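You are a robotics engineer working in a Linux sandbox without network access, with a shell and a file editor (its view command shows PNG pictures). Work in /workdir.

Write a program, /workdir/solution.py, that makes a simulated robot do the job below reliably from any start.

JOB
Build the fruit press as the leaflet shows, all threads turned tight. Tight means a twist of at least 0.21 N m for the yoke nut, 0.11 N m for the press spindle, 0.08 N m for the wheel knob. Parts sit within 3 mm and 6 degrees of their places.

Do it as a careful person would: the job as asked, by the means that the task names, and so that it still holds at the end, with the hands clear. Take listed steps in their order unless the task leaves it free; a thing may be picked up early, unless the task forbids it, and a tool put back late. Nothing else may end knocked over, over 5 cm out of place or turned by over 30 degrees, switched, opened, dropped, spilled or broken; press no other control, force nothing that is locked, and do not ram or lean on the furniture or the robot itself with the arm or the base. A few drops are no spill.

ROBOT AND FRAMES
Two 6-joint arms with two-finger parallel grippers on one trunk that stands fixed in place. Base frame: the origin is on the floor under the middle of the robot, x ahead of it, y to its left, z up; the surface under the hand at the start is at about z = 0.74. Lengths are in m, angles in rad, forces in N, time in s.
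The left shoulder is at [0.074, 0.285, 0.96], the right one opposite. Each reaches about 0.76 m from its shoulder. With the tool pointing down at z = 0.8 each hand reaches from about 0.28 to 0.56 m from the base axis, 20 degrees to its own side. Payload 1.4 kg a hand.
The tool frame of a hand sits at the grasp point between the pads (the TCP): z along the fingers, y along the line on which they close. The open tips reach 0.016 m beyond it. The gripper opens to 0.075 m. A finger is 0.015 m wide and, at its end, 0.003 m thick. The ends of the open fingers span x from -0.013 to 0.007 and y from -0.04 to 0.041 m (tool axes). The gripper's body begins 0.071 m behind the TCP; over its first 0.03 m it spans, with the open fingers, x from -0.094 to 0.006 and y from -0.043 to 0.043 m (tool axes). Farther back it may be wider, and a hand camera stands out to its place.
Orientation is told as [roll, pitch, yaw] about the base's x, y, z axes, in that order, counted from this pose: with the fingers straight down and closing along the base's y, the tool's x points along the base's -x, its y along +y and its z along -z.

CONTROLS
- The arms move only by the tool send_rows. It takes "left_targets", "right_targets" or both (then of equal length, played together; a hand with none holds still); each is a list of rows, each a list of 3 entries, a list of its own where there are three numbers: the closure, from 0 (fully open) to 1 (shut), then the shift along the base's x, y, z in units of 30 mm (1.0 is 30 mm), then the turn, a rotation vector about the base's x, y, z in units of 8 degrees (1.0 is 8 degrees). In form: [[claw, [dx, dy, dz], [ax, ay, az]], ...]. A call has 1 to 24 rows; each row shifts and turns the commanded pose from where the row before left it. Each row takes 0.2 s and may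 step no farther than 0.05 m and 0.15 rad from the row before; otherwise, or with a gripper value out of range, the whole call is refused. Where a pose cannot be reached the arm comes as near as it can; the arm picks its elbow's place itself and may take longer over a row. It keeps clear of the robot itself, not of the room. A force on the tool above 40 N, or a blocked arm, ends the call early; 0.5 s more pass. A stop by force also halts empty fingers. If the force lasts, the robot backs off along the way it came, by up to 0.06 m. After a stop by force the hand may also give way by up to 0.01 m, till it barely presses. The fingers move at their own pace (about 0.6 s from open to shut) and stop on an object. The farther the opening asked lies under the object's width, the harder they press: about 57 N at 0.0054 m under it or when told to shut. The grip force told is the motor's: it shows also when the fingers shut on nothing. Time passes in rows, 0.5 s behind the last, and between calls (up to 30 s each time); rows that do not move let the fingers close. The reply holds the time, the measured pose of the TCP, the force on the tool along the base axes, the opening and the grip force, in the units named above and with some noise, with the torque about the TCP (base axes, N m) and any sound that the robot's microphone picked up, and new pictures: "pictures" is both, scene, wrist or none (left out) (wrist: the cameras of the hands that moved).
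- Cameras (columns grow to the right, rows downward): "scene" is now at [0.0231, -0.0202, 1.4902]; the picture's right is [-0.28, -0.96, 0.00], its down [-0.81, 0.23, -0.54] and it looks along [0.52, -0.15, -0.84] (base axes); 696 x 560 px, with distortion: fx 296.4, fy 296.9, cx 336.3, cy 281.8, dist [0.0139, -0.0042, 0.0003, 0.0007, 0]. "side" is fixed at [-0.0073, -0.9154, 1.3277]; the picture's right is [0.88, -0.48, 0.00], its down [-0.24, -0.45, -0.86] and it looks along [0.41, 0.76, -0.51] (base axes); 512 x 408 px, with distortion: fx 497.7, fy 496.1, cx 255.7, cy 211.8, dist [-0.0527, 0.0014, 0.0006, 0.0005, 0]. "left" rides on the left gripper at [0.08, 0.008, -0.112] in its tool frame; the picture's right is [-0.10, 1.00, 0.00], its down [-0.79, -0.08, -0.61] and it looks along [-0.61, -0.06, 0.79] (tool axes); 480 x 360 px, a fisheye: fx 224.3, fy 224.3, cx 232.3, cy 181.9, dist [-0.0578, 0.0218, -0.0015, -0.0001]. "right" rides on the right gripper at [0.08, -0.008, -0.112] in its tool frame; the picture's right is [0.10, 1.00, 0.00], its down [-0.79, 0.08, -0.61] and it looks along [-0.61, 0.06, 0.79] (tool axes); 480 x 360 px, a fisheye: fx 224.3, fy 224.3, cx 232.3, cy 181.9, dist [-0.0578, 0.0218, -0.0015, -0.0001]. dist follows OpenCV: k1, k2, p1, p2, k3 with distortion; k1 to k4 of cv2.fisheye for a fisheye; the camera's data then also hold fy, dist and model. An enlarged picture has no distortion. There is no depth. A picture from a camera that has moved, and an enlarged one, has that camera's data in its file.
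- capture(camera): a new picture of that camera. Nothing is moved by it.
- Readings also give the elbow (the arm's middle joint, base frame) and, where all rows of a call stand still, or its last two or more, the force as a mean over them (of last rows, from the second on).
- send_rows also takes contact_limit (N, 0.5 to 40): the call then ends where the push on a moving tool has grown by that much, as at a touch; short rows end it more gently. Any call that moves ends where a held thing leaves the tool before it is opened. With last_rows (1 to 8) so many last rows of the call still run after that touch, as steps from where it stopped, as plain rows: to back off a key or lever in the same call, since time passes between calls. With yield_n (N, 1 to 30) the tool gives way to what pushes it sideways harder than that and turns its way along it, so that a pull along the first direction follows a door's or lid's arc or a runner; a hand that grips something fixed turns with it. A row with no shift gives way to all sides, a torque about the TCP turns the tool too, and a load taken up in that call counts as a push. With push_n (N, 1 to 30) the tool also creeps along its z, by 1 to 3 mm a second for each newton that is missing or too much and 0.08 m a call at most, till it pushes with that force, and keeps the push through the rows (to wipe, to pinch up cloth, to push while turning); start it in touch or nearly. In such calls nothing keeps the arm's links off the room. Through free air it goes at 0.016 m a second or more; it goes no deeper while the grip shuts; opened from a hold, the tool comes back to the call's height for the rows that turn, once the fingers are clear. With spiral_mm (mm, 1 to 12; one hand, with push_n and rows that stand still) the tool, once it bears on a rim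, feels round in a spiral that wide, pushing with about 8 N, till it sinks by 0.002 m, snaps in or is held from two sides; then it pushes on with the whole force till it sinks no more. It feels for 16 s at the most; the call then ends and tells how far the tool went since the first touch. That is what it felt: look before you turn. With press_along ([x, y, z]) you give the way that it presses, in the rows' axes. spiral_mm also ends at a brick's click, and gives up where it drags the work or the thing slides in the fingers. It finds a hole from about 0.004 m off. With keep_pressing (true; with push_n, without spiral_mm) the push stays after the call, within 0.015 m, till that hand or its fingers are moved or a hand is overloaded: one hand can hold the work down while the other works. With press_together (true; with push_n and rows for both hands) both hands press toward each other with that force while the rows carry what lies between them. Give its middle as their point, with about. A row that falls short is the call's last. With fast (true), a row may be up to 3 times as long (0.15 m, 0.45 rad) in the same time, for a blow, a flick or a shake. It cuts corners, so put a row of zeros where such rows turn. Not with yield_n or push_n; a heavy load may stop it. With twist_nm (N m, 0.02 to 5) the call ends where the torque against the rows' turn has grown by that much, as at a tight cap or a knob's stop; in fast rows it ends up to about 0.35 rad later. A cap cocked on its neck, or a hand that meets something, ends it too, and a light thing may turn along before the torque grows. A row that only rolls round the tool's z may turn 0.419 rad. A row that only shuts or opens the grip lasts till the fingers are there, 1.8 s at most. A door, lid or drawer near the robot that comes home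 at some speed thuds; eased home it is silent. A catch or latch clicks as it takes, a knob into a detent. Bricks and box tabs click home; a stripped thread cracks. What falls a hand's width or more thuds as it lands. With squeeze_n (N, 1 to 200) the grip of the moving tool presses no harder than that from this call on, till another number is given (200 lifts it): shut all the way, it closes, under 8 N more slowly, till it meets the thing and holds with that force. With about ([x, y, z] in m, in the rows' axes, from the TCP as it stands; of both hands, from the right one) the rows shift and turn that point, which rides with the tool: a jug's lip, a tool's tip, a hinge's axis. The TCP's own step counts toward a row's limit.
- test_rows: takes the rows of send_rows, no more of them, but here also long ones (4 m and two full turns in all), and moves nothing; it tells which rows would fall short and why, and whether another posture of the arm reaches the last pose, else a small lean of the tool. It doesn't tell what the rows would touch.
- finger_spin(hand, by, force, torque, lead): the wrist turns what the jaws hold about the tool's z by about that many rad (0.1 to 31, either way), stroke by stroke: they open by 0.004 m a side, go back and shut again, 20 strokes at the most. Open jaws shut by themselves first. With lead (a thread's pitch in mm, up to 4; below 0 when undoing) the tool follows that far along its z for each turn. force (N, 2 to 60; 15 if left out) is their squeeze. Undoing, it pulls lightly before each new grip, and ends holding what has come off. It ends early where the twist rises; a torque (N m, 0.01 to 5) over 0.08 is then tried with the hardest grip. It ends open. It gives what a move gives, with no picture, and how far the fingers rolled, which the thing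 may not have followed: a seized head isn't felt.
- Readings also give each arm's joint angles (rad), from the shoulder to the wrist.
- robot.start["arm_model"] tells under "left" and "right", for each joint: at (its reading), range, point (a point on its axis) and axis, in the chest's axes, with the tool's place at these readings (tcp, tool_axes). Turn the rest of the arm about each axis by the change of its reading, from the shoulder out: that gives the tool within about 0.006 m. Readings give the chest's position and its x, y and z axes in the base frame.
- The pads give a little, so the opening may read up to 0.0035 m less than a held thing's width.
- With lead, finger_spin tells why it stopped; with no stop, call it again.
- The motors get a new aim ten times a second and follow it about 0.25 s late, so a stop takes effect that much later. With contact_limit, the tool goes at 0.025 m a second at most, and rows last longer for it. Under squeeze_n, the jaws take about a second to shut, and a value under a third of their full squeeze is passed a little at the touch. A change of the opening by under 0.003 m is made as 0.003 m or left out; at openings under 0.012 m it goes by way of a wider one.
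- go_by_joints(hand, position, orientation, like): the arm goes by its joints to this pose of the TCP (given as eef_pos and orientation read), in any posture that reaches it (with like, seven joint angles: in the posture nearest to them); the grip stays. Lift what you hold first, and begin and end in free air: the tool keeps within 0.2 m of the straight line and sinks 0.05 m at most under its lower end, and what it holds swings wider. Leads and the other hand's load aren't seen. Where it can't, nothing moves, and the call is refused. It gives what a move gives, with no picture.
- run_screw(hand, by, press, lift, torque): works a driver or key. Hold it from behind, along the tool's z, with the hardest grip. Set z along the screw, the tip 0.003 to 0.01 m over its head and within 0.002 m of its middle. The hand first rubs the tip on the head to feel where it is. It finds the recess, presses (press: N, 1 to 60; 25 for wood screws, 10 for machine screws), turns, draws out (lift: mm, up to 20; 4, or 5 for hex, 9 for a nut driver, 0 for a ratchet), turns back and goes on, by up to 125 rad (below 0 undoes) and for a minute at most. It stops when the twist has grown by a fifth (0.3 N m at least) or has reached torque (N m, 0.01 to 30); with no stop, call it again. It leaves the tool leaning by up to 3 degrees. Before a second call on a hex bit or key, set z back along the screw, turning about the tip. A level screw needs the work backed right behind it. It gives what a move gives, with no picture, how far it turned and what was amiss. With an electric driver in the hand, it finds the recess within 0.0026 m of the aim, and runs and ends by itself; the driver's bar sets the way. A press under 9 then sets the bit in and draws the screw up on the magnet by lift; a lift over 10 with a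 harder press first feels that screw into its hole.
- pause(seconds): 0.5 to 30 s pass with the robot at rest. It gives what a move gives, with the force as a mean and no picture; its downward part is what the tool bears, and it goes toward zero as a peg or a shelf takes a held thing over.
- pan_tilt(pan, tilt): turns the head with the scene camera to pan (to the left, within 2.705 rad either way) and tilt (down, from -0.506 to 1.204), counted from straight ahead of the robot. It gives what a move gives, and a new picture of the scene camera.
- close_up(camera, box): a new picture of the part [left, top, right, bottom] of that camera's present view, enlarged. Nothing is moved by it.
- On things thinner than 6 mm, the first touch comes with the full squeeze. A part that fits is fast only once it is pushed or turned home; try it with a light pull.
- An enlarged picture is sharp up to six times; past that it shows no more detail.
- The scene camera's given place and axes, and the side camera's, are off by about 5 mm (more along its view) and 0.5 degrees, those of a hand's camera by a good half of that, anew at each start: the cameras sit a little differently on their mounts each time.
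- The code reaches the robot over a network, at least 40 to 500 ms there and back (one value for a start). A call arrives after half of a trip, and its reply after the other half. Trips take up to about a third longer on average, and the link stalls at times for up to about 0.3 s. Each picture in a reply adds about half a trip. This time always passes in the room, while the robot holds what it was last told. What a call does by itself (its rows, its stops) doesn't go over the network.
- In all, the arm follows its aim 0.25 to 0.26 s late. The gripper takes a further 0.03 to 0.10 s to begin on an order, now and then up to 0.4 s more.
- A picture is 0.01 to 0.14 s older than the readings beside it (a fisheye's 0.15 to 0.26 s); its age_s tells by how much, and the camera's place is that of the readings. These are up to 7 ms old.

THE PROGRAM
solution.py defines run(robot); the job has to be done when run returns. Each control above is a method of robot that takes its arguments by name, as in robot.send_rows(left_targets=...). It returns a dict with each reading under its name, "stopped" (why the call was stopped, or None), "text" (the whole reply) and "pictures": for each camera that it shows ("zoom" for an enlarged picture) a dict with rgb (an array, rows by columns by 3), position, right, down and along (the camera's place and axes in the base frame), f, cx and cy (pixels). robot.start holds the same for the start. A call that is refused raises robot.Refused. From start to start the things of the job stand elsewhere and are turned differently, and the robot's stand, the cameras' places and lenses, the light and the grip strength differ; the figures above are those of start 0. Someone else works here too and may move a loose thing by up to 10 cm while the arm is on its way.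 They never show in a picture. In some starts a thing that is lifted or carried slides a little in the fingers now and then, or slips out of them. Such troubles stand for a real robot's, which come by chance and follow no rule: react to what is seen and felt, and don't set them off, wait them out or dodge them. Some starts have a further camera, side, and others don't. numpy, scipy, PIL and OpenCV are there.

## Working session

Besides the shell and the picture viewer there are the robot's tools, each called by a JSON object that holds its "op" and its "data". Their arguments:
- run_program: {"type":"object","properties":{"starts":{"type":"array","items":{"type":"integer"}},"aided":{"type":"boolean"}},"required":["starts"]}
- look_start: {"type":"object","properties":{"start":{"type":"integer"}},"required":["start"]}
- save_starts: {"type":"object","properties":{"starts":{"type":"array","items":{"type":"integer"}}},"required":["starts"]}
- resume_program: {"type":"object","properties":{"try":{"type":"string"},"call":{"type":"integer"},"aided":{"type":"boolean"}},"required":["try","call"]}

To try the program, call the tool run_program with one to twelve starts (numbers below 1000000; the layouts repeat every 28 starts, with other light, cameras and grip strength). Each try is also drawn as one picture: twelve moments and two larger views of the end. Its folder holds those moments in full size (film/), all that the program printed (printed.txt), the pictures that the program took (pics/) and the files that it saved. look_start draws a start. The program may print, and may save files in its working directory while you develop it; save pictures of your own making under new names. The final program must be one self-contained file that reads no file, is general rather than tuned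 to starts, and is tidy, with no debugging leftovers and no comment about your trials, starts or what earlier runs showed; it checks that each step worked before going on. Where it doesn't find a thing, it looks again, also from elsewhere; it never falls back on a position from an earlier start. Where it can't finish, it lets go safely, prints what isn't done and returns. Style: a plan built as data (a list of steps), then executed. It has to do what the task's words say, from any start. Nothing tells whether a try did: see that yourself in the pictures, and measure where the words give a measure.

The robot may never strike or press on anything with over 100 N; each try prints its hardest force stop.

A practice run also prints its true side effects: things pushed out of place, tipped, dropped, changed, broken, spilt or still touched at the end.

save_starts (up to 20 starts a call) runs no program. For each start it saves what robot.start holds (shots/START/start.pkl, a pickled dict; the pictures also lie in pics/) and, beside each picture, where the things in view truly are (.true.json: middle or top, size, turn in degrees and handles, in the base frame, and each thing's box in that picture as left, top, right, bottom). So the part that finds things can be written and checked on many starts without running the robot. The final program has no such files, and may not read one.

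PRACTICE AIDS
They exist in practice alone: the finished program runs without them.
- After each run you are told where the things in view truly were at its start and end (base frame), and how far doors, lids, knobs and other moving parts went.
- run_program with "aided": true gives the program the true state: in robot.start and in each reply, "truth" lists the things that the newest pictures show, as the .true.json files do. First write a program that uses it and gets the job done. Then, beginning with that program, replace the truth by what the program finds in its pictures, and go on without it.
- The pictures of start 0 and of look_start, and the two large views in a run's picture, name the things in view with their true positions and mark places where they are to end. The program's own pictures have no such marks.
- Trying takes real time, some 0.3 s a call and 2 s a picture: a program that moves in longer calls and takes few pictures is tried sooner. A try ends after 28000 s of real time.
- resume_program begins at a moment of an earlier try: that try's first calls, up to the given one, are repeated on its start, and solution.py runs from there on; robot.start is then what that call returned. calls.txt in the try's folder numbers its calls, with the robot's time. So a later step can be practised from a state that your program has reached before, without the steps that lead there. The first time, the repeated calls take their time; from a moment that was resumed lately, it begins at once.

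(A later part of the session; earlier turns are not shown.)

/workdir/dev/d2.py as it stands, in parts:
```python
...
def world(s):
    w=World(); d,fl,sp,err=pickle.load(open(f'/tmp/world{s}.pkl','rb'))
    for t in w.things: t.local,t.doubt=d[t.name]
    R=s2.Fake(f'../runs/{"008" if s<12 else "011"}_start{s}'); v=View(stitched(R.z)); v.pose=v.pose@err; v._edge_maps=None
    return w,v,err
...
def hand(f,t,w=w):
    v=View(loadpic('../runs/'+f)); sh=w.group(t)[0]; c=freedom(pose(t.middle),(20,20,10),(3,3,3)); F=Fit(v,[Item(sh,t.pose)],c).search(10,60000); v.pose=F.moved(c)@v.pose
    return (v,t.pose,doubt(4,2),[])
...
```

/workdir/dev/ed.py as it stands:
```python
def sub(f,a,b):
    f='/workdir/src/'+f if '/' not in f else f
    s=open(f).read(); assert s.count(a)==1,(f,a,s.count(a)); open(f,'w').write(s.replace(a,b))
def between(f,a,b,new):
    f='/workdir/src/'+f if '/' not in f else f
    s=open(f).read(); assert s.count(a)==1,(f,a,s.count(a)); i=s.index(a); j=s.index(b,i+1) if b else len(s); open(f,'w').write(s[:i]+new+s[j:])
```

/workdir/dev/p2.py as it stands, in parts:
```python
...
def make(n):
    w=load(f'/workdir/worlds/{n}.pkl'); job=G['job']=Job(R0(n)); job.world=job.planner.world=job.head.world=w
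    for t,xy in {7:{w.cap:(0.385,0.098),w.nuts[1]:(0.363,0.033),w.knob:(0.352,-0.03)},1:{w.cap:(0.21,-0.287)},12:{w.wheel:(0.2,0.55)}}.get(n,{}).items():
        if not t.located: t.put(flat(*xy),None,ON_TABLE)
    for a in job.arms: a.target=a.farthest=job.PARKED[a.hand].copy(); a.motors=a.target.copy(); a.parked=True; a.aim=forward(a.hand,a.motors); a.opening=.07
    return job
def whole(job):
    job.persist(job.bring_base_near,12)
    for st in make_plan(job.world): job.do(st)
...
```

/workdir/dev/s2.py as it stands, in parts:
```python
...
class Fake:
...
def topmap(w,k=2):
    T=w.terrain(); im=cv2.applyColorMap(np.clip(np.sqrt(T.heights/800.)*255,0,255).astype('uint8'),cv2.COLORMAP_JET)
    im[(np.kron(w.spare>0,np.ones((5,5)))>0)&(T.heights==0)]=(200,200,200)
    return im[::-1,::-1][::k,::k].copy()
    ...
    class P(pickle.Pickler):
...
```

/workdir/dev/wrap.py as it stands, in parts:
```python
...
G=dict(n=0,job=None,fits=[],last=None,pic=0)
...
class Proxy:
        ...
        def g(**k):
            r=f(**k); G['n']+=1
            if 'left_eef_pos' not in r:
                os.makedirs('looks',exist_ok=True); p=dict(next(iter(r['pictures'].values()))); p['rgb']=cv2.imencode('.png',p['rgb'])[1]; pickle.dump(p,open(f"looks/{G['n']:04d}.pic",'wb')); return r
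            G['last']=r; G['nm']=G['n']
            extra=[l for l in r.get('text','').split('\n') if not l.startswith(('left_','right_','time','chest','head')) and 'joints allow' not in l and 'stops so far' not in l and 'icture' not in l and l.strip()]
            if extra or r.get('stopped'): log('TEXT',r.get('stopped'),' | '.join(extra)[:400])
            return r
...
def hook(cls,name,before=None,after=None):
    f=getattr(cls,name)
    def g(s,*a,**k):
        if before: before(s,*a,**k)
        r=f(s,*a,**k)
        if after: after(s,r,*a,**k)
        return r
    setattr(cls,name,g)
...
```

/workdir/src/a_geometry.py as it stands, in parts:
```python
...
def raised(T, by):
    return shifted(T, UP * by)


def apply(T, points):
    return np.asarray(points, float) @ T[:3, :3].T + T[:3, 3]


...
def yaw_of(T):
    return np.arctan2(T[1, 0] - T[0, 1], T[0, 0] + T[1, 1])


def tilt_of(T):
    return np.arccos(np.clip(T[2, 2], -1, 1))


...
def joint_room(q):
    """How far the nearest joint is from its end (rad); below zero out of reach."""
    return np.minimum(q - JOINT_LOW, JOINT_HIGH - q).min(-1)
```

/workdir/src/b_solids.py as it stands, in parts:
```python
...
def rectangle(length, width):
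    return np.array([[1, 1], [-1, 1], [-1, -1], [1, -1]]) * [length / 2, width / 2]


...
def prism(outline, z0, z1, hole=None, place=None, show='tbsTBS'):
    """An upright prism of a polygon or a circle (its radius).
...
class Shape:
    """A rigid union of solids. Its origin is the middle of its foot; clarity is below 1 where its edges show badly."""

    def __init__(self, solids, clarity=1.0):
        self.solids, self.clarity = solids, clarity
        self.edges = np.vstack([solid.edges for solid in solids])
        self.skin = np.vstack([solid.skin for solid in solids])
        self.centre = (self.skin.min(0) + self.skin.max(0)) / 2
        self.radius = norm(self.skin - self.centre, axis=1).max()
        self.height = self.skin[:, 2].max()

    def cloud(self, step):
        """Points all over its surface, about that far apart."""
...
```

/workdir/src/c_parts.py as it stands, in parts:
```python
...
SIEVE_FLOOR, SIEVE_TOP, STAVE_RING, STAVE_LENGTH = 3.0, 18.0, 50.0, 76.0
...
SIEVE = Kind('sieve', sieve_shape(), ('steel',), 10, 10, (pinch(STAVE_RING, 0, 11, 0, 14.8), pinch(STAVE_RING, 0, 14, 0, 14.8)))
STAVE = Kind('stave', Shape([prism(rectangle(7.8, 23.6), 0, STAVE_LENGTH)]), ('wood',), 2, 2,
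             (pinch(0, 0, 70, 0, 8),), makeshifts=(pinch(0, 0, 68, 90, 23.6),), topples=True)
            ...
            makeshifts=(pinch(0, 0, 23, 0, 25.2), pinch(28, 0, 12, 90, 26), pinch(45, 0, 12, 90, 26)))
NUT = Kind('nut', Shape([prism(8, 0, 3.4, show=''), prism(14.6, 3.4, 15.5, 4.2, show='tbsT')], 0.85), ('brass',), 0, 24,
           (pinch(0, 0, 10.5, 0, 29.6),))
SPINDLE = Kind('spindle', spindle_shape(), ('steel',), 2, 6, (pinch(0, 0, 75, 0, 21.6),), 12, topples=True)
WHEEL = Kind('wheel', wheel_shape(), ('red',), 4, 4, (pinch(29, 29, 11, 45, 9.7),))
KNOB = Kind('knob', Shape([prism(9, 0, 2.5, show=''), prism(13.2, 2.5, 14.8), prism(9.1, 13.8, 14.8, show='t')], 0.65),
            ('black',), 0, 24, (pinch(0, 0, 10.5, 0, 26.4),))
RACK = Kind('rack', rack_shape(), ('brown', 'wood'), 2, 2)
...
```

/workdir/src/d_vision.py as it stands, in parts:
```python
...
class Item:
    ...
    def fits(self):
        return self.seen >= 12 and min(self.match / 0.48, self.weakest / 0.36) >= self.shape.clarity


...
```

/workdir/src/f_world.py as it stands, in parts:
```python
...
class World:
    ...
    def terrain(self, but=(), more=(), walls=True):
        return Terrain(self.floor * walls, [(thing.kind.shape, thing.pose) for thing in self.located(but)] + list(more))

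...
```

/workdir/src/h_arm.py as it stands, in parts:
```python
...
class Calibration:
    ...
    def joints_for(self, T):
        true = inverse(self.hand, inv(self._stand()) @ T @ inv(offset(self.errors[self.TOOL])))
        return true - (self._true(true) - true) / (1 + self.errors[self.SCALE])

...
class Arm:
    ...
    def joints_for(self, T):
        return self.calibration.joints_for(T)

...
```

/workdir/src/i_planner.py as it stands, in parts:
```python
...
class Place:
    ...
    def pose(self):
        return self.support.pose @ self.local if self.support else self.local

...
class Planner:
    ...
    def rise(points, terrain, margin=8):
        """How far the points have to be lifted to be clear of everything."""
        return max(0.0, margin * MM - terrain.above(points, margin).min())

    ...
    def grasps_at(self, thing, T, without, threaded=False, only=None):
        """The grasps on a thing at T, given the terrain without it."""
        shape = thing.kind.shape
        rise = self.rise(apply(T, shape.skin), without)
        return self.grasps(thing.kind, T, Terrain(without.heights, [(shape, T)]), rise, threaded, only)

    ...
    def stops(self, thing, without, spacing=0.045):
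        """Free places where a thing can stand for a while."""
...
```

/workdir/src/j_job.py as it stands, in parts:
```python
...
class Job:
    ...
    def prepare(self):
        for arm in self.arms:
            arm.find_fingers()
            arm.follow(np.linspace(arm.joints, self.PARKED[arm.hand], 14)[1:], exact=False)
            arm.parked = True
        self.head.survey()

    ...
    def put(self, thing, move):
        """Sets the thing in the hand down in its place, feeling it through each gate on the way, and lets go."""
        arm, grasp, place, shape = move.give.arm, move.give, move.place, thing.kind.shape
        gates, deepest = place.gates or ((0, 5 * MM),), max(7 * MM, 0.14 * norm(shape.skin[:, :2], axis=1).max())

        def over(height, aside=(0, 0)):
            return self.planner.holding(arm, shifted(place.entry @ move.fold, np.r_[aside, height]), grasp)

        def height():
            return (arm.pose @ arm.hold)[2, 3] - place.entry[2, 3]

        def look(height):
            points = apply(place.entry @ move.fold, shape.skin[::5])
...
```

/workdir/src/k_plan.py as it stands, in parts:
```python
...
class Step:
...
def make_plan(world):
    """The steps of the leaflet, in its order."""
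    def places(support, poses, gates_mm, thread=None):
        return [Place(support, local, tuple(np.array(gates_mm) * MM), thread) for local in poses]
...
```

```bash
cd /workdir/dev; export OMP_NUM_THREADS=1 OPENBLAS_NUM_THREADS=1; time python3 p2.py 12 13; ls ../v | head -50; cat s2.py; ls ../runs
```

```text
12 cap:l0> nut:l0> pull170l sieve:l0 r30 r20 r20 r10 r10 r10 FAILED the right arm does not reach that far @route<travel<put<carry<attempt<persist<r [364s 12cpu]
13 cap:r0> nut:l0> knob:r0> pull170r sieve:l20 r0 r0 r10 r10 r10 r0 r10 r10 r10G6 r20 hoop:l50 block:r30 cap:r0 yoke:r10 nut:r0s3.2 FAILED no hand gets at the second nut @move<attempt<persist<rec<persist<do<whol [815s 18cpu]
a.jpg
a.png
b.jpg
b.png
c.jpg
d1.png
d2.png
d3.png
m0.png
m1.png
m10.png
m11.png
m12.png
m13.png
m14.png
m15.png
m16.png
m17.png
m18.png
m19.png
m2.png
m3.png
m4.png
m5.png
m6.png
m7.png
m8.png
m9.png
s0.png
s1.png
s10.png
s11.png
s12.png
s13.png
s14.png
s15.png
s16.png
s17.png
s18.png
s19.png
s2.png
s3.png
s4.png
s5.png
s6.png
s7.png
s8.png
s9.png
from wrap import *
class Fake:
    def __init__(s,d):
        s.full=loadpic(sorted(glob.glob(d+'/pics/*_scene.png'))[-1]); s.z=[p for p in map(loadpic,sorted(glob.glob(d+'/pics/*zoom.png'))) if p['position'][2]>1.4]; s.i=0; s.boxes=[]
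    def capture(s,camera): return {'pictures':{'scene':s.full}}
def survey(d):
    R=Fake(d); w=World(); H=Head(R,w)
    def enl(whole,points): H.v=H._view(stitched(R.z)); return H.v
    H.enlarged=enl; fits=[]; f0=w.fit; w.fit=lambda *a,**k:(fits.append(f0(*a,**k)),fits[-1])[1]
    H.survey(); del w.fit; return w,H,fits[-1],R
def topmap(w,k=2):
    T=w.terrain(); im=cv2.applyColorMap(np.clip(np.sqrt(T.heights/800.)*255,0,255).astype('uint8'),cv2.COLORMAP_JET)
    im[(np.kron(w.spare>0,np.ones((5,5)))>0)&(T.heights==0)]=(200,200,200)
    return im[::-1,::-1][::k,::k].copy()
def dumpw(w,s):
    class P(pickle.Pickler):
        def persistent_id(s,o): return o.name if isinstance(o,Kind) else None
    for t in w.things: t.sighting=None
    os.makedirs('/workdir/worlds',exist_ok=True)
    with gzip.open(f'/workdir/worlds/{s}.pkl','wb',1) as f: P(f).dump(w)
if __name__=='__main__':
  for d in sys.argv[1:]:
    t0=time.time(); w,H,F,R=survey('../runs/'+d); s=int(d.split('start')[1]); errs=[]
    names={'press base':w.base,'sieve base':w.sieve,'top hoop':w.hoop,'press block':w.block,'thrust cap':w.cap,'press yoke':w.yoke}
    for t in truth(s%28):
        th=names.get(t['name'])
        if th and th.located: errs.append(np.round((th.middle[:2]-t['centre'][:2])*1000).astype(int).tolist())
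    print(s,round(time.time()-t0),'missing',[t.name for t in w.things if not t.located],' '.join(f'{t.name.split()[-1][:4]}{t.sighting.match*100:.0f}' for t in w.things[:13] if t.sighting),'err',np.abs(errs-np.mean(errs,0)).max().round())
    cv2.imwrite(f'../v/s{s}.png',draw(F,1)); cv2.imwrite(f'../v/m{s}.png',topmap(w,3)); dumpw(w,s)
002_start0
003_start0
004_start0
005_start0
006_start0
007_start0
008_start0
008_start1
008_start10
008_start11
008_start2
008_start3
008_start4
008_start5
008_start6
008_start7
008_start8
008_start9
009_start0
010_start0
010_start1
010_start2
010_start3
011_start12
011_start13
011_start14
011_start15
011_start16
011_start17
011_start18
011_start19
012_start0
012_start3
012_start5
012_start7
013_start5
014_start2
014_start5
015_start2
016_start2
017_start0
017_start2
017_start3
017_start5
018_start0
018_start2
018_start3
018_start5
019_start3
020_start3
021_start3
022_start3
023_start3
024_start3
025_start3
026_start3
027_start3
028_start3
real	0m30.382s
user	0m28.422s
sys	0m1.948s
```

View /workdir/v/s12.png

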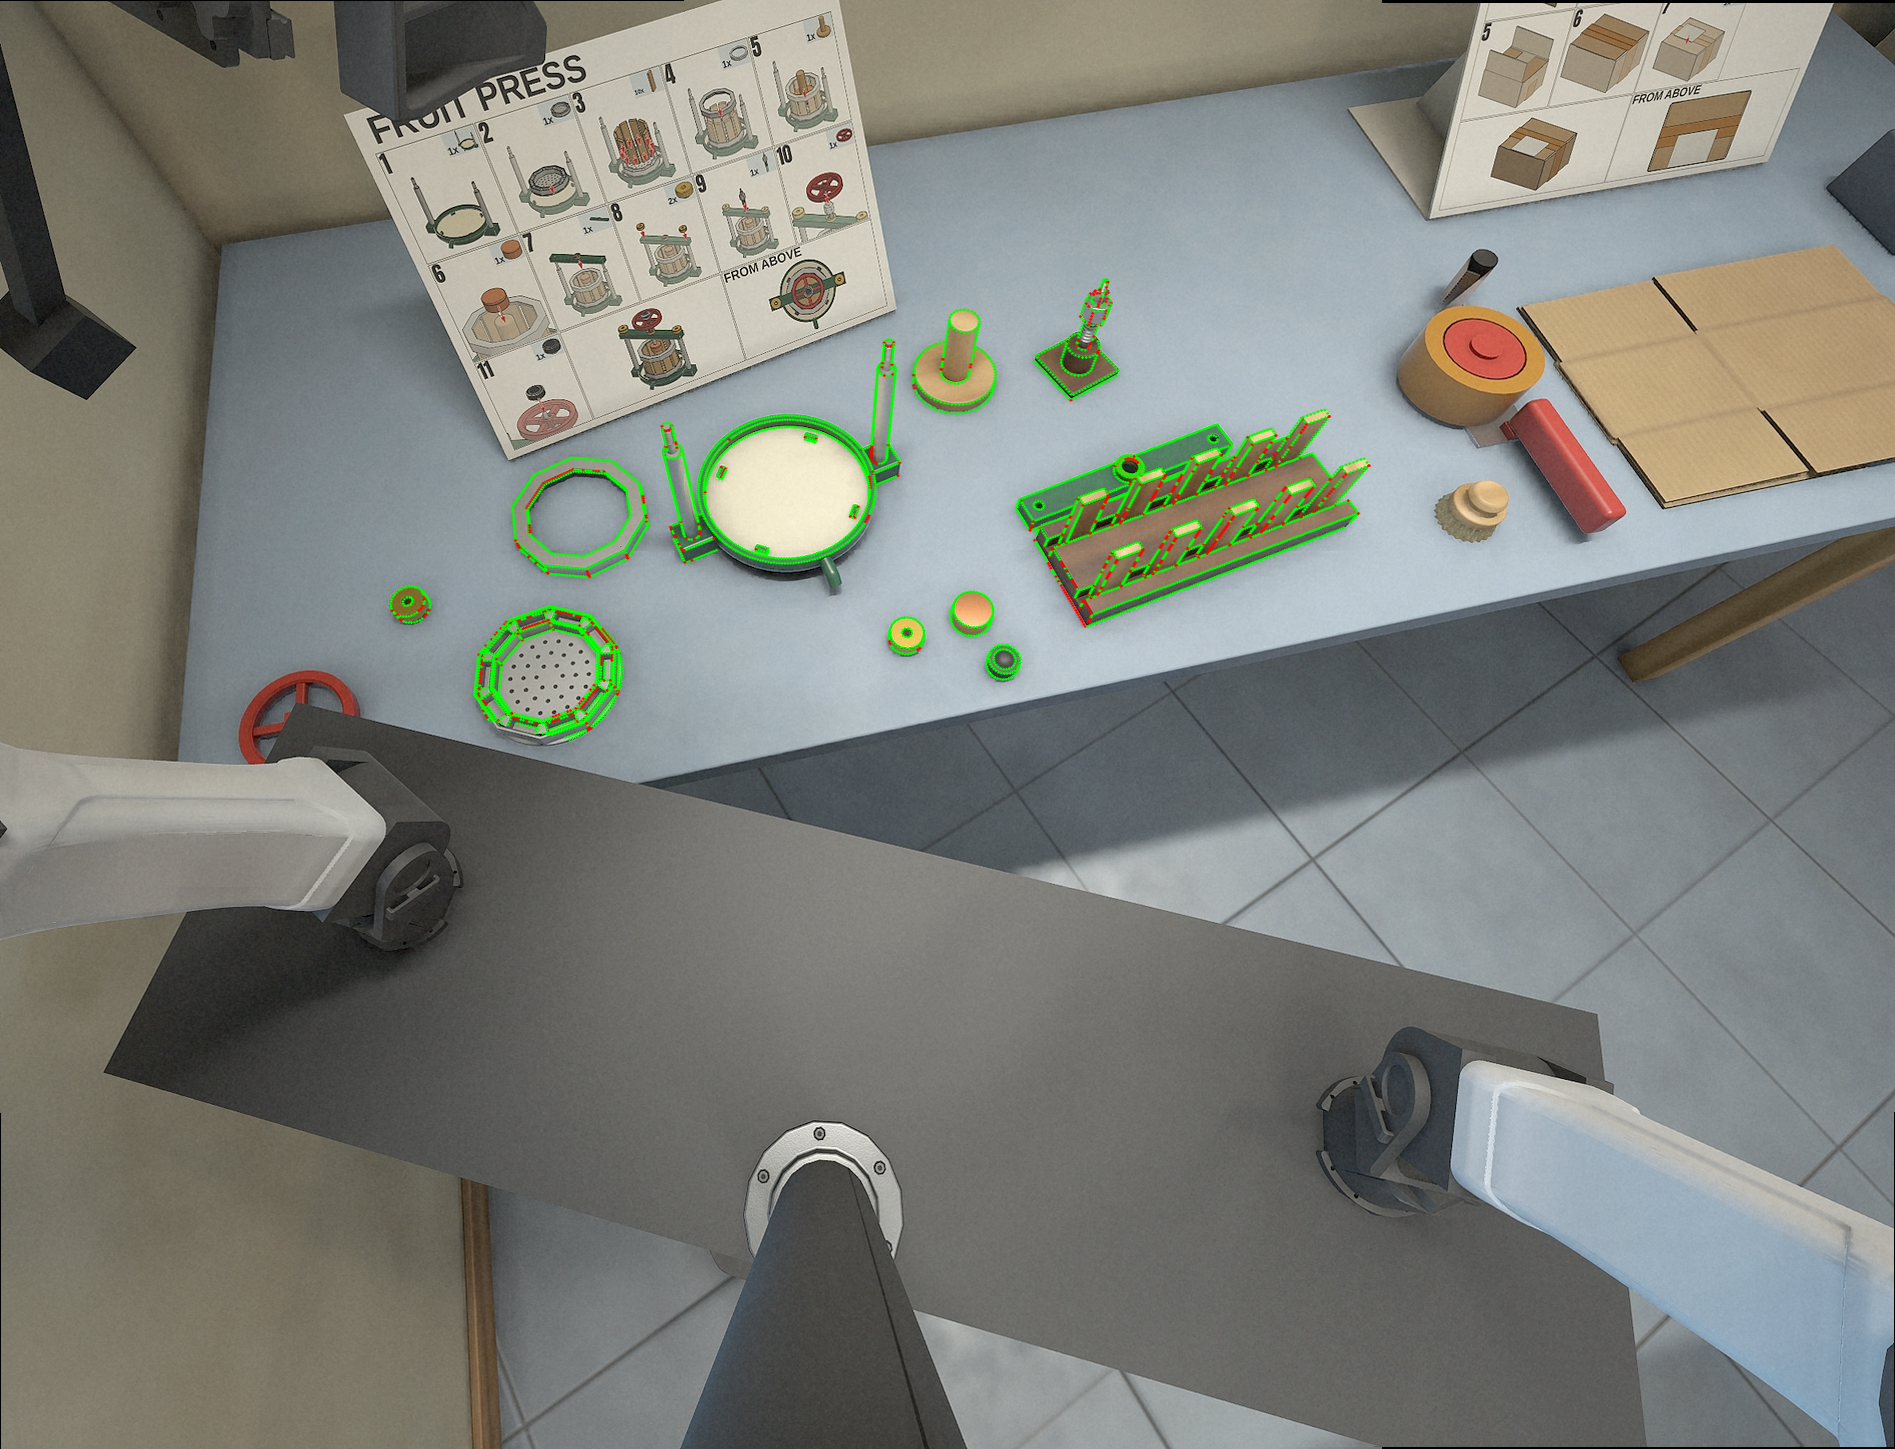

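View /workdir/v/m12.png

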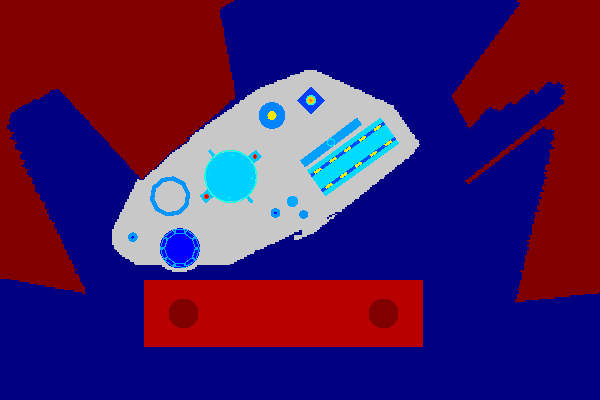

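```bash
cd /workdir/dev; export OMP_NUM_THREADS=1 OPENBLAS_NUM_THREADS=1; cat > tmpq.py <<'E'
from p2 import *
job=make(12)
def br(p,arm,T,opening=None): G['T']=T; G['arm']=arm
hook(Planner,'route',br)
hook(Job,'carry',lambda j,t,m:G.update(m=m))
try: whole(job)
except Failed as e:
    T,arm,m=G['T'],G['arm'],G['m']; print(e,T[:3,3],arm.joints_for(T),joint_room(arm.joints_for(T)))
    print(m.give.pose[:3,3],arm.joints_for(m.give.pose),m.cost, job.world.base.pose[:3,3])
    for h in np.arange(0,.14,.01): print(h,joint_room(arm.joints_for(raised(m.give.pose,h))))
    print(m.place.gates)
E
python3 tmpq.py
```

```text
the right arm does not reach that far [ 0.5192 -0.146   0.8583] [ 0.2953  0.937   0.9246  1.2234 -0.1652 -1.2395] 0.3124616088192649
[0.3911 0.0697 0.8448] [0.866  1.0181 0.8272 1.2133 0.1537 1.0734] 2.705448458662165 [0.3438 0.0534 0.74  ]
0.0 0.32261044188662447
0.01 0.2839009188754982
0.02 0.24256617667210545
0.03 0.1978469920671242
0.04 0.14842541328883763
0.05 0.09162095533579429
0.06 0.019867150965976688
0.07 -0.25892430442354336
0.08 -0.42094333670091455
0.09 -0.5214289600432578
0.1 -0.6033343645287929
0.11 -0.6754217475650883
0.12 -0.7412929668224507
0.13 -0.8028323869576002
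0.14 -0.8611654317776828
(array([0.076, 0.004]), array([0.015, 0.001]))
```

```bash
cd /workdir; python3 dev/sm.py runs/017_start5 runs/018_start5 runs/014_start5 runs/013_start5 runs/012_start5 2>&1 | cut -c1-170; grep -l "thud" runs/*/log.txt; grep -h -B3 -A3 "thud" runs/01[2-8]*/log.txt | cut -c1-200 | head -50; ls runs/018_start5
```

```text
== runs/017_start5
13 sieve right 0/0 10/10 1.0 @6 put@24 calls 11+11 looks 7 (-1.2 0.4 0.3 -0.1 -0.1 0.2)
35 press block right 0/0 10/10 0.9 @34 put@41
  42 TEXT stopped in row 6 (right hand): the held thing left the tool; the commanded pose is now the measured one stopped in row 6 (rig
  !lib.Blocked: the right arm stopped in row 6 (right hand): the held thing left the tool; the commanded pose is now the measured one
== runs/018_start5
13 sieve right 0/0 10/10 1.0 @6 put@25 calls 12+11 looks 8 (-0.7 0.1 -0.0 -0.1 -0.2 -0.0)
36 press block right 0/0 10/10 0.9 @35 put@43 calls 7+12 looks 5 (1.1 1.2 -0.5 -0.1 -0.2 -0.0)
55 thrust cap right 0/0 10/10 1.2 @54 put@63 calls 8+11 looks 6 (0.1 -1.2 -0.6 -1.1 0.9 0.0)
74 yoke right 0/0 10/10 1.2 @73 put@81 calls 7+12 looks 5 (0.5 -0.2 -2.9 -0.6 0.0 0.0)
93 yoke right 1/0 10/10 1.4 @92 put@100 put@109
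  117 NOTE mishap the yoke does not go all the way down
117 yoke right 1/0 10/10 1.4 @116 put@123 calls 6+11 looks 5 (0.5 -0.5 -3.0 -0.4 -0.1 -0.0)
134 yoke right 0/0 10/10 1.4 @133 put@141 put@150
  158 NOTE mishap the yoke does not go all the way down
158 yoke right 1/0 10/10 1.4 @157 put@164 calls 6+11 looks 5 (0.6 -0.5 -2.9 -0.4 -0.1 0.0)
175 yoke right 0/0 10/10 1.4 @174 put@182 put@201
  207 NOTE mishap the yoke does not go all the way down
  !lib.Failed: the yoke does not go all the way down
  !lib.Failed: the yoke does not go all the way down
== runs/014_start5
13 sieve right 0/0 10/10 1.0 @6
  !lib.Missing: the sieve is not where it was
== runs/013_start5
13 sieve right 0/0 10/10 1.0 @6 put@24
  25 TEXT stopped in row 7 (right hand): the held thing left the tool; the commanded pose is now the measured one stopped in row 7 (rig
  !lib.Blocked: the right arm stopped in row 7 (right hand): the held thing left the tool; the commanded pose is now the measured one
== runs/012_start5
Traceback (most recent call last):
  File "/workdir/dev/sm.py", line 5, in <module>
    for l in open(d+'/log.txt'):
             ~~~~^^^^^^^^^^^^^^
FileNotFoundError: [Errno 2] No such file or directory: 'runs/012_start5/log.txt'
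runs/021_start3/log.txt
calls.txt
film
film.png
log.txt
looks
ov
pics
printed.txt
solution.py
```

```bash
cd /workdir/dev; cat > e_.py <<'E'
from ed import *
sub('b_solids.py','''    """A rigid union of solids. Its origin is the middle of its foot; clarity is below 1 where its edges show badly."""

    def __init__(self, solids, clarity=1.0):
        self.solids, self.clarity = solids, clarity''','''    """A rigid union of solids, with its origin in the middle of its foot.

    evidence: the share of its edges that a picture has to show, in all and in the direction that shows worst."""

    def __init__(self, solids, evidence=(0.48, 0.36)):
        self.solids, self.evidence = solids, evidence''')
sub('c_parts.py',"Shape([prism(rectangle(7.8, 23.6), 0, STAVE_LENGTH)])","Shape([prism(rectangle(7.8, 23.6), 0, STAVE_LENGTH)], (0.48, 0.08))")
sub('c_parts.py',"show='tbsT')], 0.85), ('brass',), 0, 24,\n           (pinch","show='tbsT')], (0.41, 0.31)),\n           ('brass',), 0, 24, (pinch")
sub('c_parts.py',"show='t')], 0.65),\n            ('black',)","show='t')],\n                          (0.31, 0.23)), ('black',)")
sub('d_vision.py',"min(self.match / 0.48, self.weakest / 0.36) >= self.shape.clarity","self.match >= self.shape.evidence[0] and self.weakest >= self.shape.evidence[1]")
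sub('j_job.py',"""        gates, deepest = place.gates or ((0, 5 * MM),), max(7 * MM, 0.14 * norm(shape.skin[:, :2], axis=1).max())
""","""        rise = self.planner.rise(apply(place.entry, shape.skin), self.world.terrain())
        gates = [(gate, play) for gate, play in place.gates if gate < rise] or [(0, 5 * MM)]
        deepest = max(7 * MM, 0.14 * norm(shape.skin[:, :2], axis=1).max())
""")
E
python3 e_.py; grep -n clarity ../src/*; export OMP_NUM_THREADS=1 OPENBLAS_NUM_THREADS=1; python3 p2.py 12
```

```text
12 cap:l0> nut:l0> pull170l sieve:l0 r30 r20 r20 r10 r10 r10 r20 r10 r20 l30 hoop:l0 block:l40 cap:l0 FAILED there is no way to bring the yoke to its place @move<attempt<persist<rec<persist<do<whol [587s 19cpu]
```

```bash
cd /workdir/dev; export OMP_NUM_THREADS=1 OPENBLAS_NUM_THREADS=1; cat > tmpq.py <<'E'
from p2 import *
import s2
job=make(12)
try: whole(job)
except Failed as e:
    w=job.world; P=job.planner; th=w.yoke; without=w.terrain([th]); pl=make_plan(w)[14].places[0]
    def show(g): return [(a.hand[0],s,round(x.cost,1),round(np.degrees(tilt_of(x.pose)))) for (a,s),x in g.items()]
    print(th.pose[:3,3],np.degrees(yaw_of(th.pose)),pl.pose[:3,3],np.degrees(yaw_of(pl.pose)))
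    print('takes',show(P.grasps_at(th,th.pose,without))); print('gives',show(P.grasps_at(th,pl.entry,without)))
    st=P.stops(th,without); print(len(st),[np.round(s.pose[:2,3],2).tolist() for s in st])
    st=P.stops(th,without,.02); print(len(st),[np.round(s.pose[:2,3],2).tolist() for s in st][:50])
    cv2.imwrite('../v/a.png',s2.topmap(w,2))
E
python3 tmpq.py
```

```text
[ 0.5729 -0.1427  0.74  ] 127.04476163896958 [0.3438 0.0534 0.882 ] 129.48621709679097
takes [('r', np.int64(69), np.float64(7.3), 20), ('r', np.int64(82), np.float64(7.5), 0)]
gives [('l', np.int64(23), np.float64(0.7), 10), ('l', np.int64(8), np.float64(0.7), 10), ('l', np.int64(83), np.float64(1.7), 10), ('l', np.int64(113), np.float64(1.7), 10), ('l', np.int64(112), np.float64(1.7), 0), ('l', np.int64(68), np.float64(1.7), 10), ('l', np.int64(82), np.float64(1.8), 0), ('l', np.int64(98), np.float64(1.8), 10), ('l', np.int64(22), np.float64(0.9), 0), ('l', np.int64(7), np.float64(0.9), 0), ('l', np.int64(37), np.float64(2.0), 0), ('l', np.int64(52), np.float64(2.0), 0), ('l', np.int64(99), np.float64(2.2), 20), ('l', np.int64(69), np.float64(2.2), 20), ('l', np.int64(24), np.float64(1.2), 20), ('l', np.int64(9), np.float64(1.2), 20), ('l', np.int64(84), np.float64(2.2), 20), ('l', np.int64(114), np.float64(2.2), 20), ('l', np.int64(67), np.float64(2.2), 0), ('l', np.int64(111), np.float64(2.7), 10), ('l', np.int64(97), np.float64(2.7), 0), ('l', np.int64(100), np.float64(3.0), 30), ('l', np.int64(70), np.float64(3.0), 30), ('l', np.int64(25), np.float64(2.0), 30), ('l', np.int64(10), np.float64(2.0), 30), ('l', np.int64(85), np.float64(3.0), 30), ('l', np.int64(115), np.float64(3.0), 30), ('l', np.int64(81), np.float64(3.1), 10), ('l', np.int64(101), np.float64(4.1), 40), ('l', np.int64(71), np.float64(4.1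), 40), ('l', np.int64(26), np.float64(3.1), 40), ('l', np.int64(11), np.float64(3.1), 40), ('l', np.int64(86), np.float64(4.1), 40), ('l', np.int64(116), np.float64(4.1), 40), ('l', np.int64(72), np.float64(5.5), 50), ('l', np.int64(27), np.float64(4.5), 50), ('l', np.int64(12), np.float64(4.5), 50), ('l', np.int64(87), np.float64(5.5), 50), ('l', np.int64(117), np.float64(5.6), 50), ('l', np.int64(21), np.float64(4.7), 10), ('l', np.int64(6), np.float64(4.7), 10), ('l', np.int64(28), np.float64(6.4), 60), ('l', np.int64(13), np.float64(6.4), 60), ('l', np.int64(88), np.float64(7.5), 60), ('l', np.int64(118), np.float64(7.7), 60), ('r', np.int64(21), np.float64(1.4), 10), ('r', np.int64(6), np.float64(1.4), 10), ('r', np.int64(81), np.float64(2.4), 10), ('r', np.int64(111), np.float64(2.4), 10), ('r', np.int64(97), np.float64(2.4), 0), ('r', np.int64(66), np.float64(2.4), 10), ('r', np.int64(67), np.float64(2.5), 0), ('r', np.int64(96), np.float64(2.5), 10), ('r', np.int64(22), np.float64(1.5), 0), ('r', np.int64(7), np.float64(1.5), 0), ('r', np.int64(112), np.float64(2.6), 0), ('r', np.int64(83), np.float64(2.6), 10), ('r', np.int64(23), np.float64(1.6), 10), ('r', np.int64(8), np.float64(1.6), 10), ('r', np.int64(113), np.float64(2.6), 10), ('r', np.int64(82), np.float64(2.6), 0), ('r', np.int64(68), np.float64(2.7), 10), ('r', np.int64(110), np.float64(2.7), 20), ('r', np.int64(80), np.float64(2.7), 20), ('r', np.int64(20), np.float64(1.7), 20), ('r', np.int64(5), np.float64(1.7), 20), ('r', np.int64(98), np.float64(2.8), 10), ('r', np.int64(99), np.float64(2.8), 20), ('r', np.int64(69), np.float64(2.8), 20), ('r', np.int64(65), np.float64(2.8), 20), ('r', np.int64(24), np.float64(1.9), 20), ('r', np.int64(9), np.float64(1.9), 20), ('r', np.int64(95), np.float64(2.9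), 20), ('r', np.int64(84), np.float64(2.9), 20), ('r', np.int64(114), np.float64(3.0), 20), ('r', np.int64(109), np.float64(3.4), 30), ('r', np.int64(79), np.float64(3.4), 30), ('r', np.int64(100), np.float64(3.4), 30), ('r', np.int64(19), np.float64(2.5), 30), ('r', np.int64(4), np.float64(2.5), 30), ('r', np.int64(70), np.float64(3.5), 30), ('r', np.int64(10), np.float64(2.6), 30), ('r', np.int64(25), np.float64(2.6), 30), ('r', np.int64(64), np.float64(3.6), 30), ('r', np.int64(94), np.float64(3.7), 30), ('r', np.int64(85), np.float64(3.7), 30), ('r', np.int64(115), np.float64(3.9), 30), ('r', np.int64(101), np.float64(4.5), 40), ('r', np.int64(71), np.float64(4.5), 40), ('r', np.int64(18), np.float64(3.6), 40), ('r', np.int64(3), np.float64(3.6), 40), ('r', np.int64(26), np.float64(3.7), 40), ('r', np.int64(11), np.float64(3.7), 40), ('r', np.int64(63), np.float64(4.8), 40), ('r', np.int64(86), np.float64(4.9), 40), ('r', np.int64(93), np.float64(5.0), 40), ('r', np.int64(116), np.float64(5.2), 40), ('r', np.int64(72), np.float64(6.0), 50), ('r', np.int64(27), np.float64(5.2), 50), ('r', np.int64(12), np.float64(5.2), 50), ('r', np.int64(62), np.float64(6.4), 50), ('r', np.int64(87), np.float64(6.7), 50), ('r', np.int64(92), np.float64(6.8), 50), ('r', np.int64(117), np.float64(7.3), 50), ('r', np.int64(28), np.float64(7.2), 60), ('r', np.int64(13), np.float64(7.2), 60), ('r', np.int64(61), np.float64(9.0), 60), ('r', np.int64(88), np.float64(9.8), 60), ('r', np.int64(91), np.float64(11.6), 60)]
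69 [[0.26, 0.28], [0.3, 0.24], [0.3, 0.28], [0.35, 0.19], [0.35, 0.24], [0.35, 0.24], [0.35, 0.28], [0.35, 0.28], [0.35, 0.28], [0.35, 0.28], [0.35, 0.33], [0.35, 0.33], [0.35, 0.33], [0.35, 0.37], [0.4, 0.19], [0.4, 0.24], [0.4, 0.24], [0.4, 0.28], [0.4, 0.28], [0.4, 0.28], [0.4, 0.28], [0.4, 0.33], [0.44, 0.19], [0.44, 0.19], [0.44, 0.24], [0.44, 0.24], [0.44, 0.24], [0.44, 0.28], [0.44, 0.28], [0.48, 0.1], [0.48, 0.15], [0.48, 0.15], [0.48, 0.19], [0.48, 0.19], [0.48, 0.19], [0.48, 0.24], [0.48, 0.24], [0.48, 0.28], [0.53, -0.03], [0.53, 0.01], [0.53, 0.06], [0.53, 0.06], [0.53, 0.06], [0.53, 0.1], [0.53, 0.1], [0.53, 0.1], [0.53, 0.15], [0.53, 0.15], [0.53, 0.19], [0.53, 0.24], [0.57, -0.08], [0.57, 0.01], [0.57, 0.01], [0.57, 0.06], [0.57, 0.06], [0.57, 0.06], [0.57, 0.06], [0.57, 0.1], [0.57, 0.1], [0.57, 0.15], [0.57, 0.19], [0.62, -0.12], [0.62, -0.08], [0.62, -0.03], [0.62, -0.03], [0.62, 0.01], [0.62, 0.01], [0.62, 0.06], [0.62, 0.1]]
369 [[0.26, 0.28], [0.26, 0.3], [0.28, 0.28], [0.28, 0.3], [0.3, 0.24], [0.3, 0.26], [0.3, 0.28], [0.3, 0.3], [0.32, 0.24], [0.32, 0.24], [0.32, 0.26], [0.32, 0.26], [0.32, 0.26], [0.32, 0.28], [0.32, 0.28], [0.32, 0.28], [0.32, 0.3], [0.32, 0.3], [0.32, 0.32], [0.32, 0.32], [0.32, 0.32], [0.32, 0.34], [0.34, 0.18], [0.34, 0.2], [0.34, 0.22], [0.34, 0.24], [0.34, 0.24], [0.34, 0.26], [0.34, 0.26], [0.34, 0.26], [0.34, 0.26], [0.34, 0.28], [0.34, 0.28], [0.34, 0.28], [0.34, 0.28], [0.34, 0.3], [0.34, 0.3], [0.34, 0.3], [0.34, 0.32], [0.34, 0.32], [0.34, 0.32], [0.34, 0.34], [0.34, 0.34], [0.34, 0.36], [0.36, 0.18], [0.36, 0.2], [0.36, 0.22], [0.36, 0.24], [0.36, 0.24], [0.36, 0.26]]
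```

View /workdir/v/a.png

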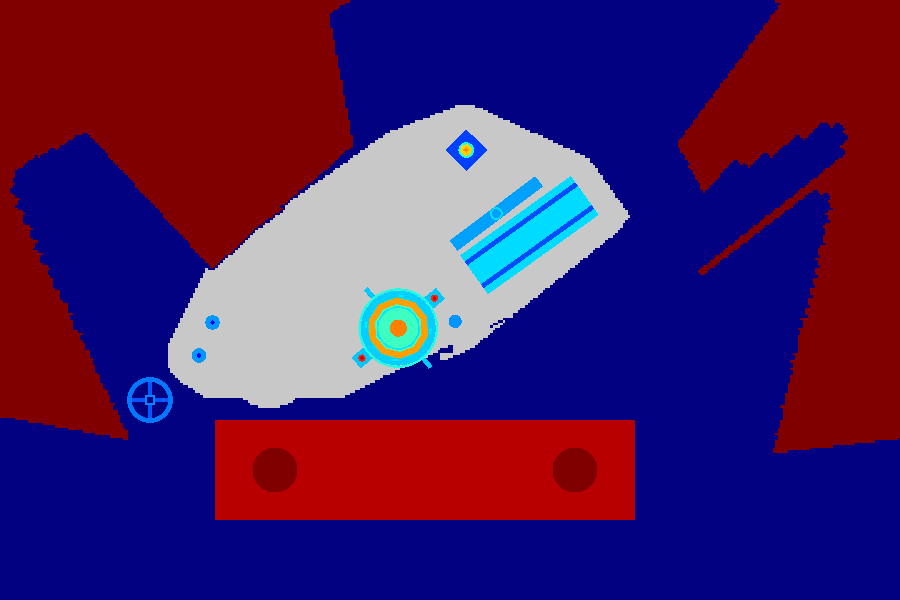

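```bash
cd /workdir/dev; cat > e_.py <<'E'
from ed import *
between('i_planner.py',"            stops = sorted(self.stops(thing, without), key=lambda stop: (stop.support is None)","                there = self.grasps_at(thing, stop.pose, without)",
'''            stops = self.stops(thing, without)

            def handy_for(grasps):
                return sorted(stops, key=lambda stop: (stop.support is None) * 0.1 + max(
                    abs(norm(stop.pose[:2, 3] - SHOULDER[grasp.arm.hand][:2]) - 0.36) for grasp in grasps))
            for count, stop in enumerate(handy_for(easiest)[:16] + handy_for(easiest[:1])[:50]):
                if best and count >= 16:
                    break
''')
between('k_plan.py',"@dataclass\nclass Step:","def make_plan",'''@dataclass
class Step:
    text: str
    things: list
    places: list                # each thing goes to one of these that is still free; with none, to within reach


''')
between('k_plan.py',"    return [\n        Step('lay the sieve",None,'''    return [
        Step('stand the base where the hands reach over it', [base], []),
        Step('lay the sieve in the dish', [sieve], places(base, [at(z=DISH_FLOOR)], [(4.1, 1.5)])),
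        Step('stand the ten staves in the pockets', world.staves, pockets),
        Step('set the hoop over the staves', [world.hoop],
             places(sieve, [at(z=SIEVE_FLOOR + STAVE_LENGTH - HOOP_SKIRT)], [(HOOP_SKIRT, 1.5)])),
        Step('lower the block into the basket', [world.block],
             places(sieve, [at(z=SIEVE_FLOOR)], [(STAVE_LENGTH + 3, 3), (pocket_depth, 2.5)])),
        Step('set the cap on the block', [world.cap],
             places(world.block, [at(z=BLOCK_TOP - CAP_SOCKET)], [(CAP_SOCKET, 1)])),
        Step('lay the yoke on the posts', [world.yoke],
             places(base, [at(z=POST_SHOULDER)], [(STUD_TOP - POST_SHOULDER, 0.6)])),
        Step('screw the two nuts tight', world.nuts, studs),
        Step('screw the spindle down tight', [spindle],
             places(base, [at(z=cap_top)], [(THREAD_FOOT + SPINDLE_LEAD_IN, 1)], spindle_thread)),
        Step('set the wheel on the spindle', [world.wheel],
             places(spindle, [at(z=HEX_TOP)], [(SPINDLE_TOP - HEX_TOP, 2.5), (SQUARE_TOP - HEX_TOP, 0.6)])),
        Step('screw the knob tight', [world.knob],
             places(spindle, [at(z=HEX_TOP + HUB_TOP)], [(KNOB_LEAD_IN, 1.2)], knob_thread))]


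def run(robot):
    job = Job(robot)
    plan = make_plan(job.world)
    try:
        job.prepare()
        for step in plan:
            job.do(step)
    except (Failed, robot.Refused) as trouble:
        print(f'Stopped: {trouble}.')
    job.retire()
    undone = [step.text for step in plan if job.left(step)]
    print('Not done: ' + '; '.join(undone) if undone else 'The press is built.')
''')
E
python3 e_.py; sed -n '/    def survey/,$p' ../src/g_head.py | head -5
```

```text
    def survey(self):
        """Checks the things that lie on the table, and looks all over it for those that are not where they were."""
        world, whole, first = self.world, self.whole(), self.world.table is None
        if first:
            world.read_room(whole)
```

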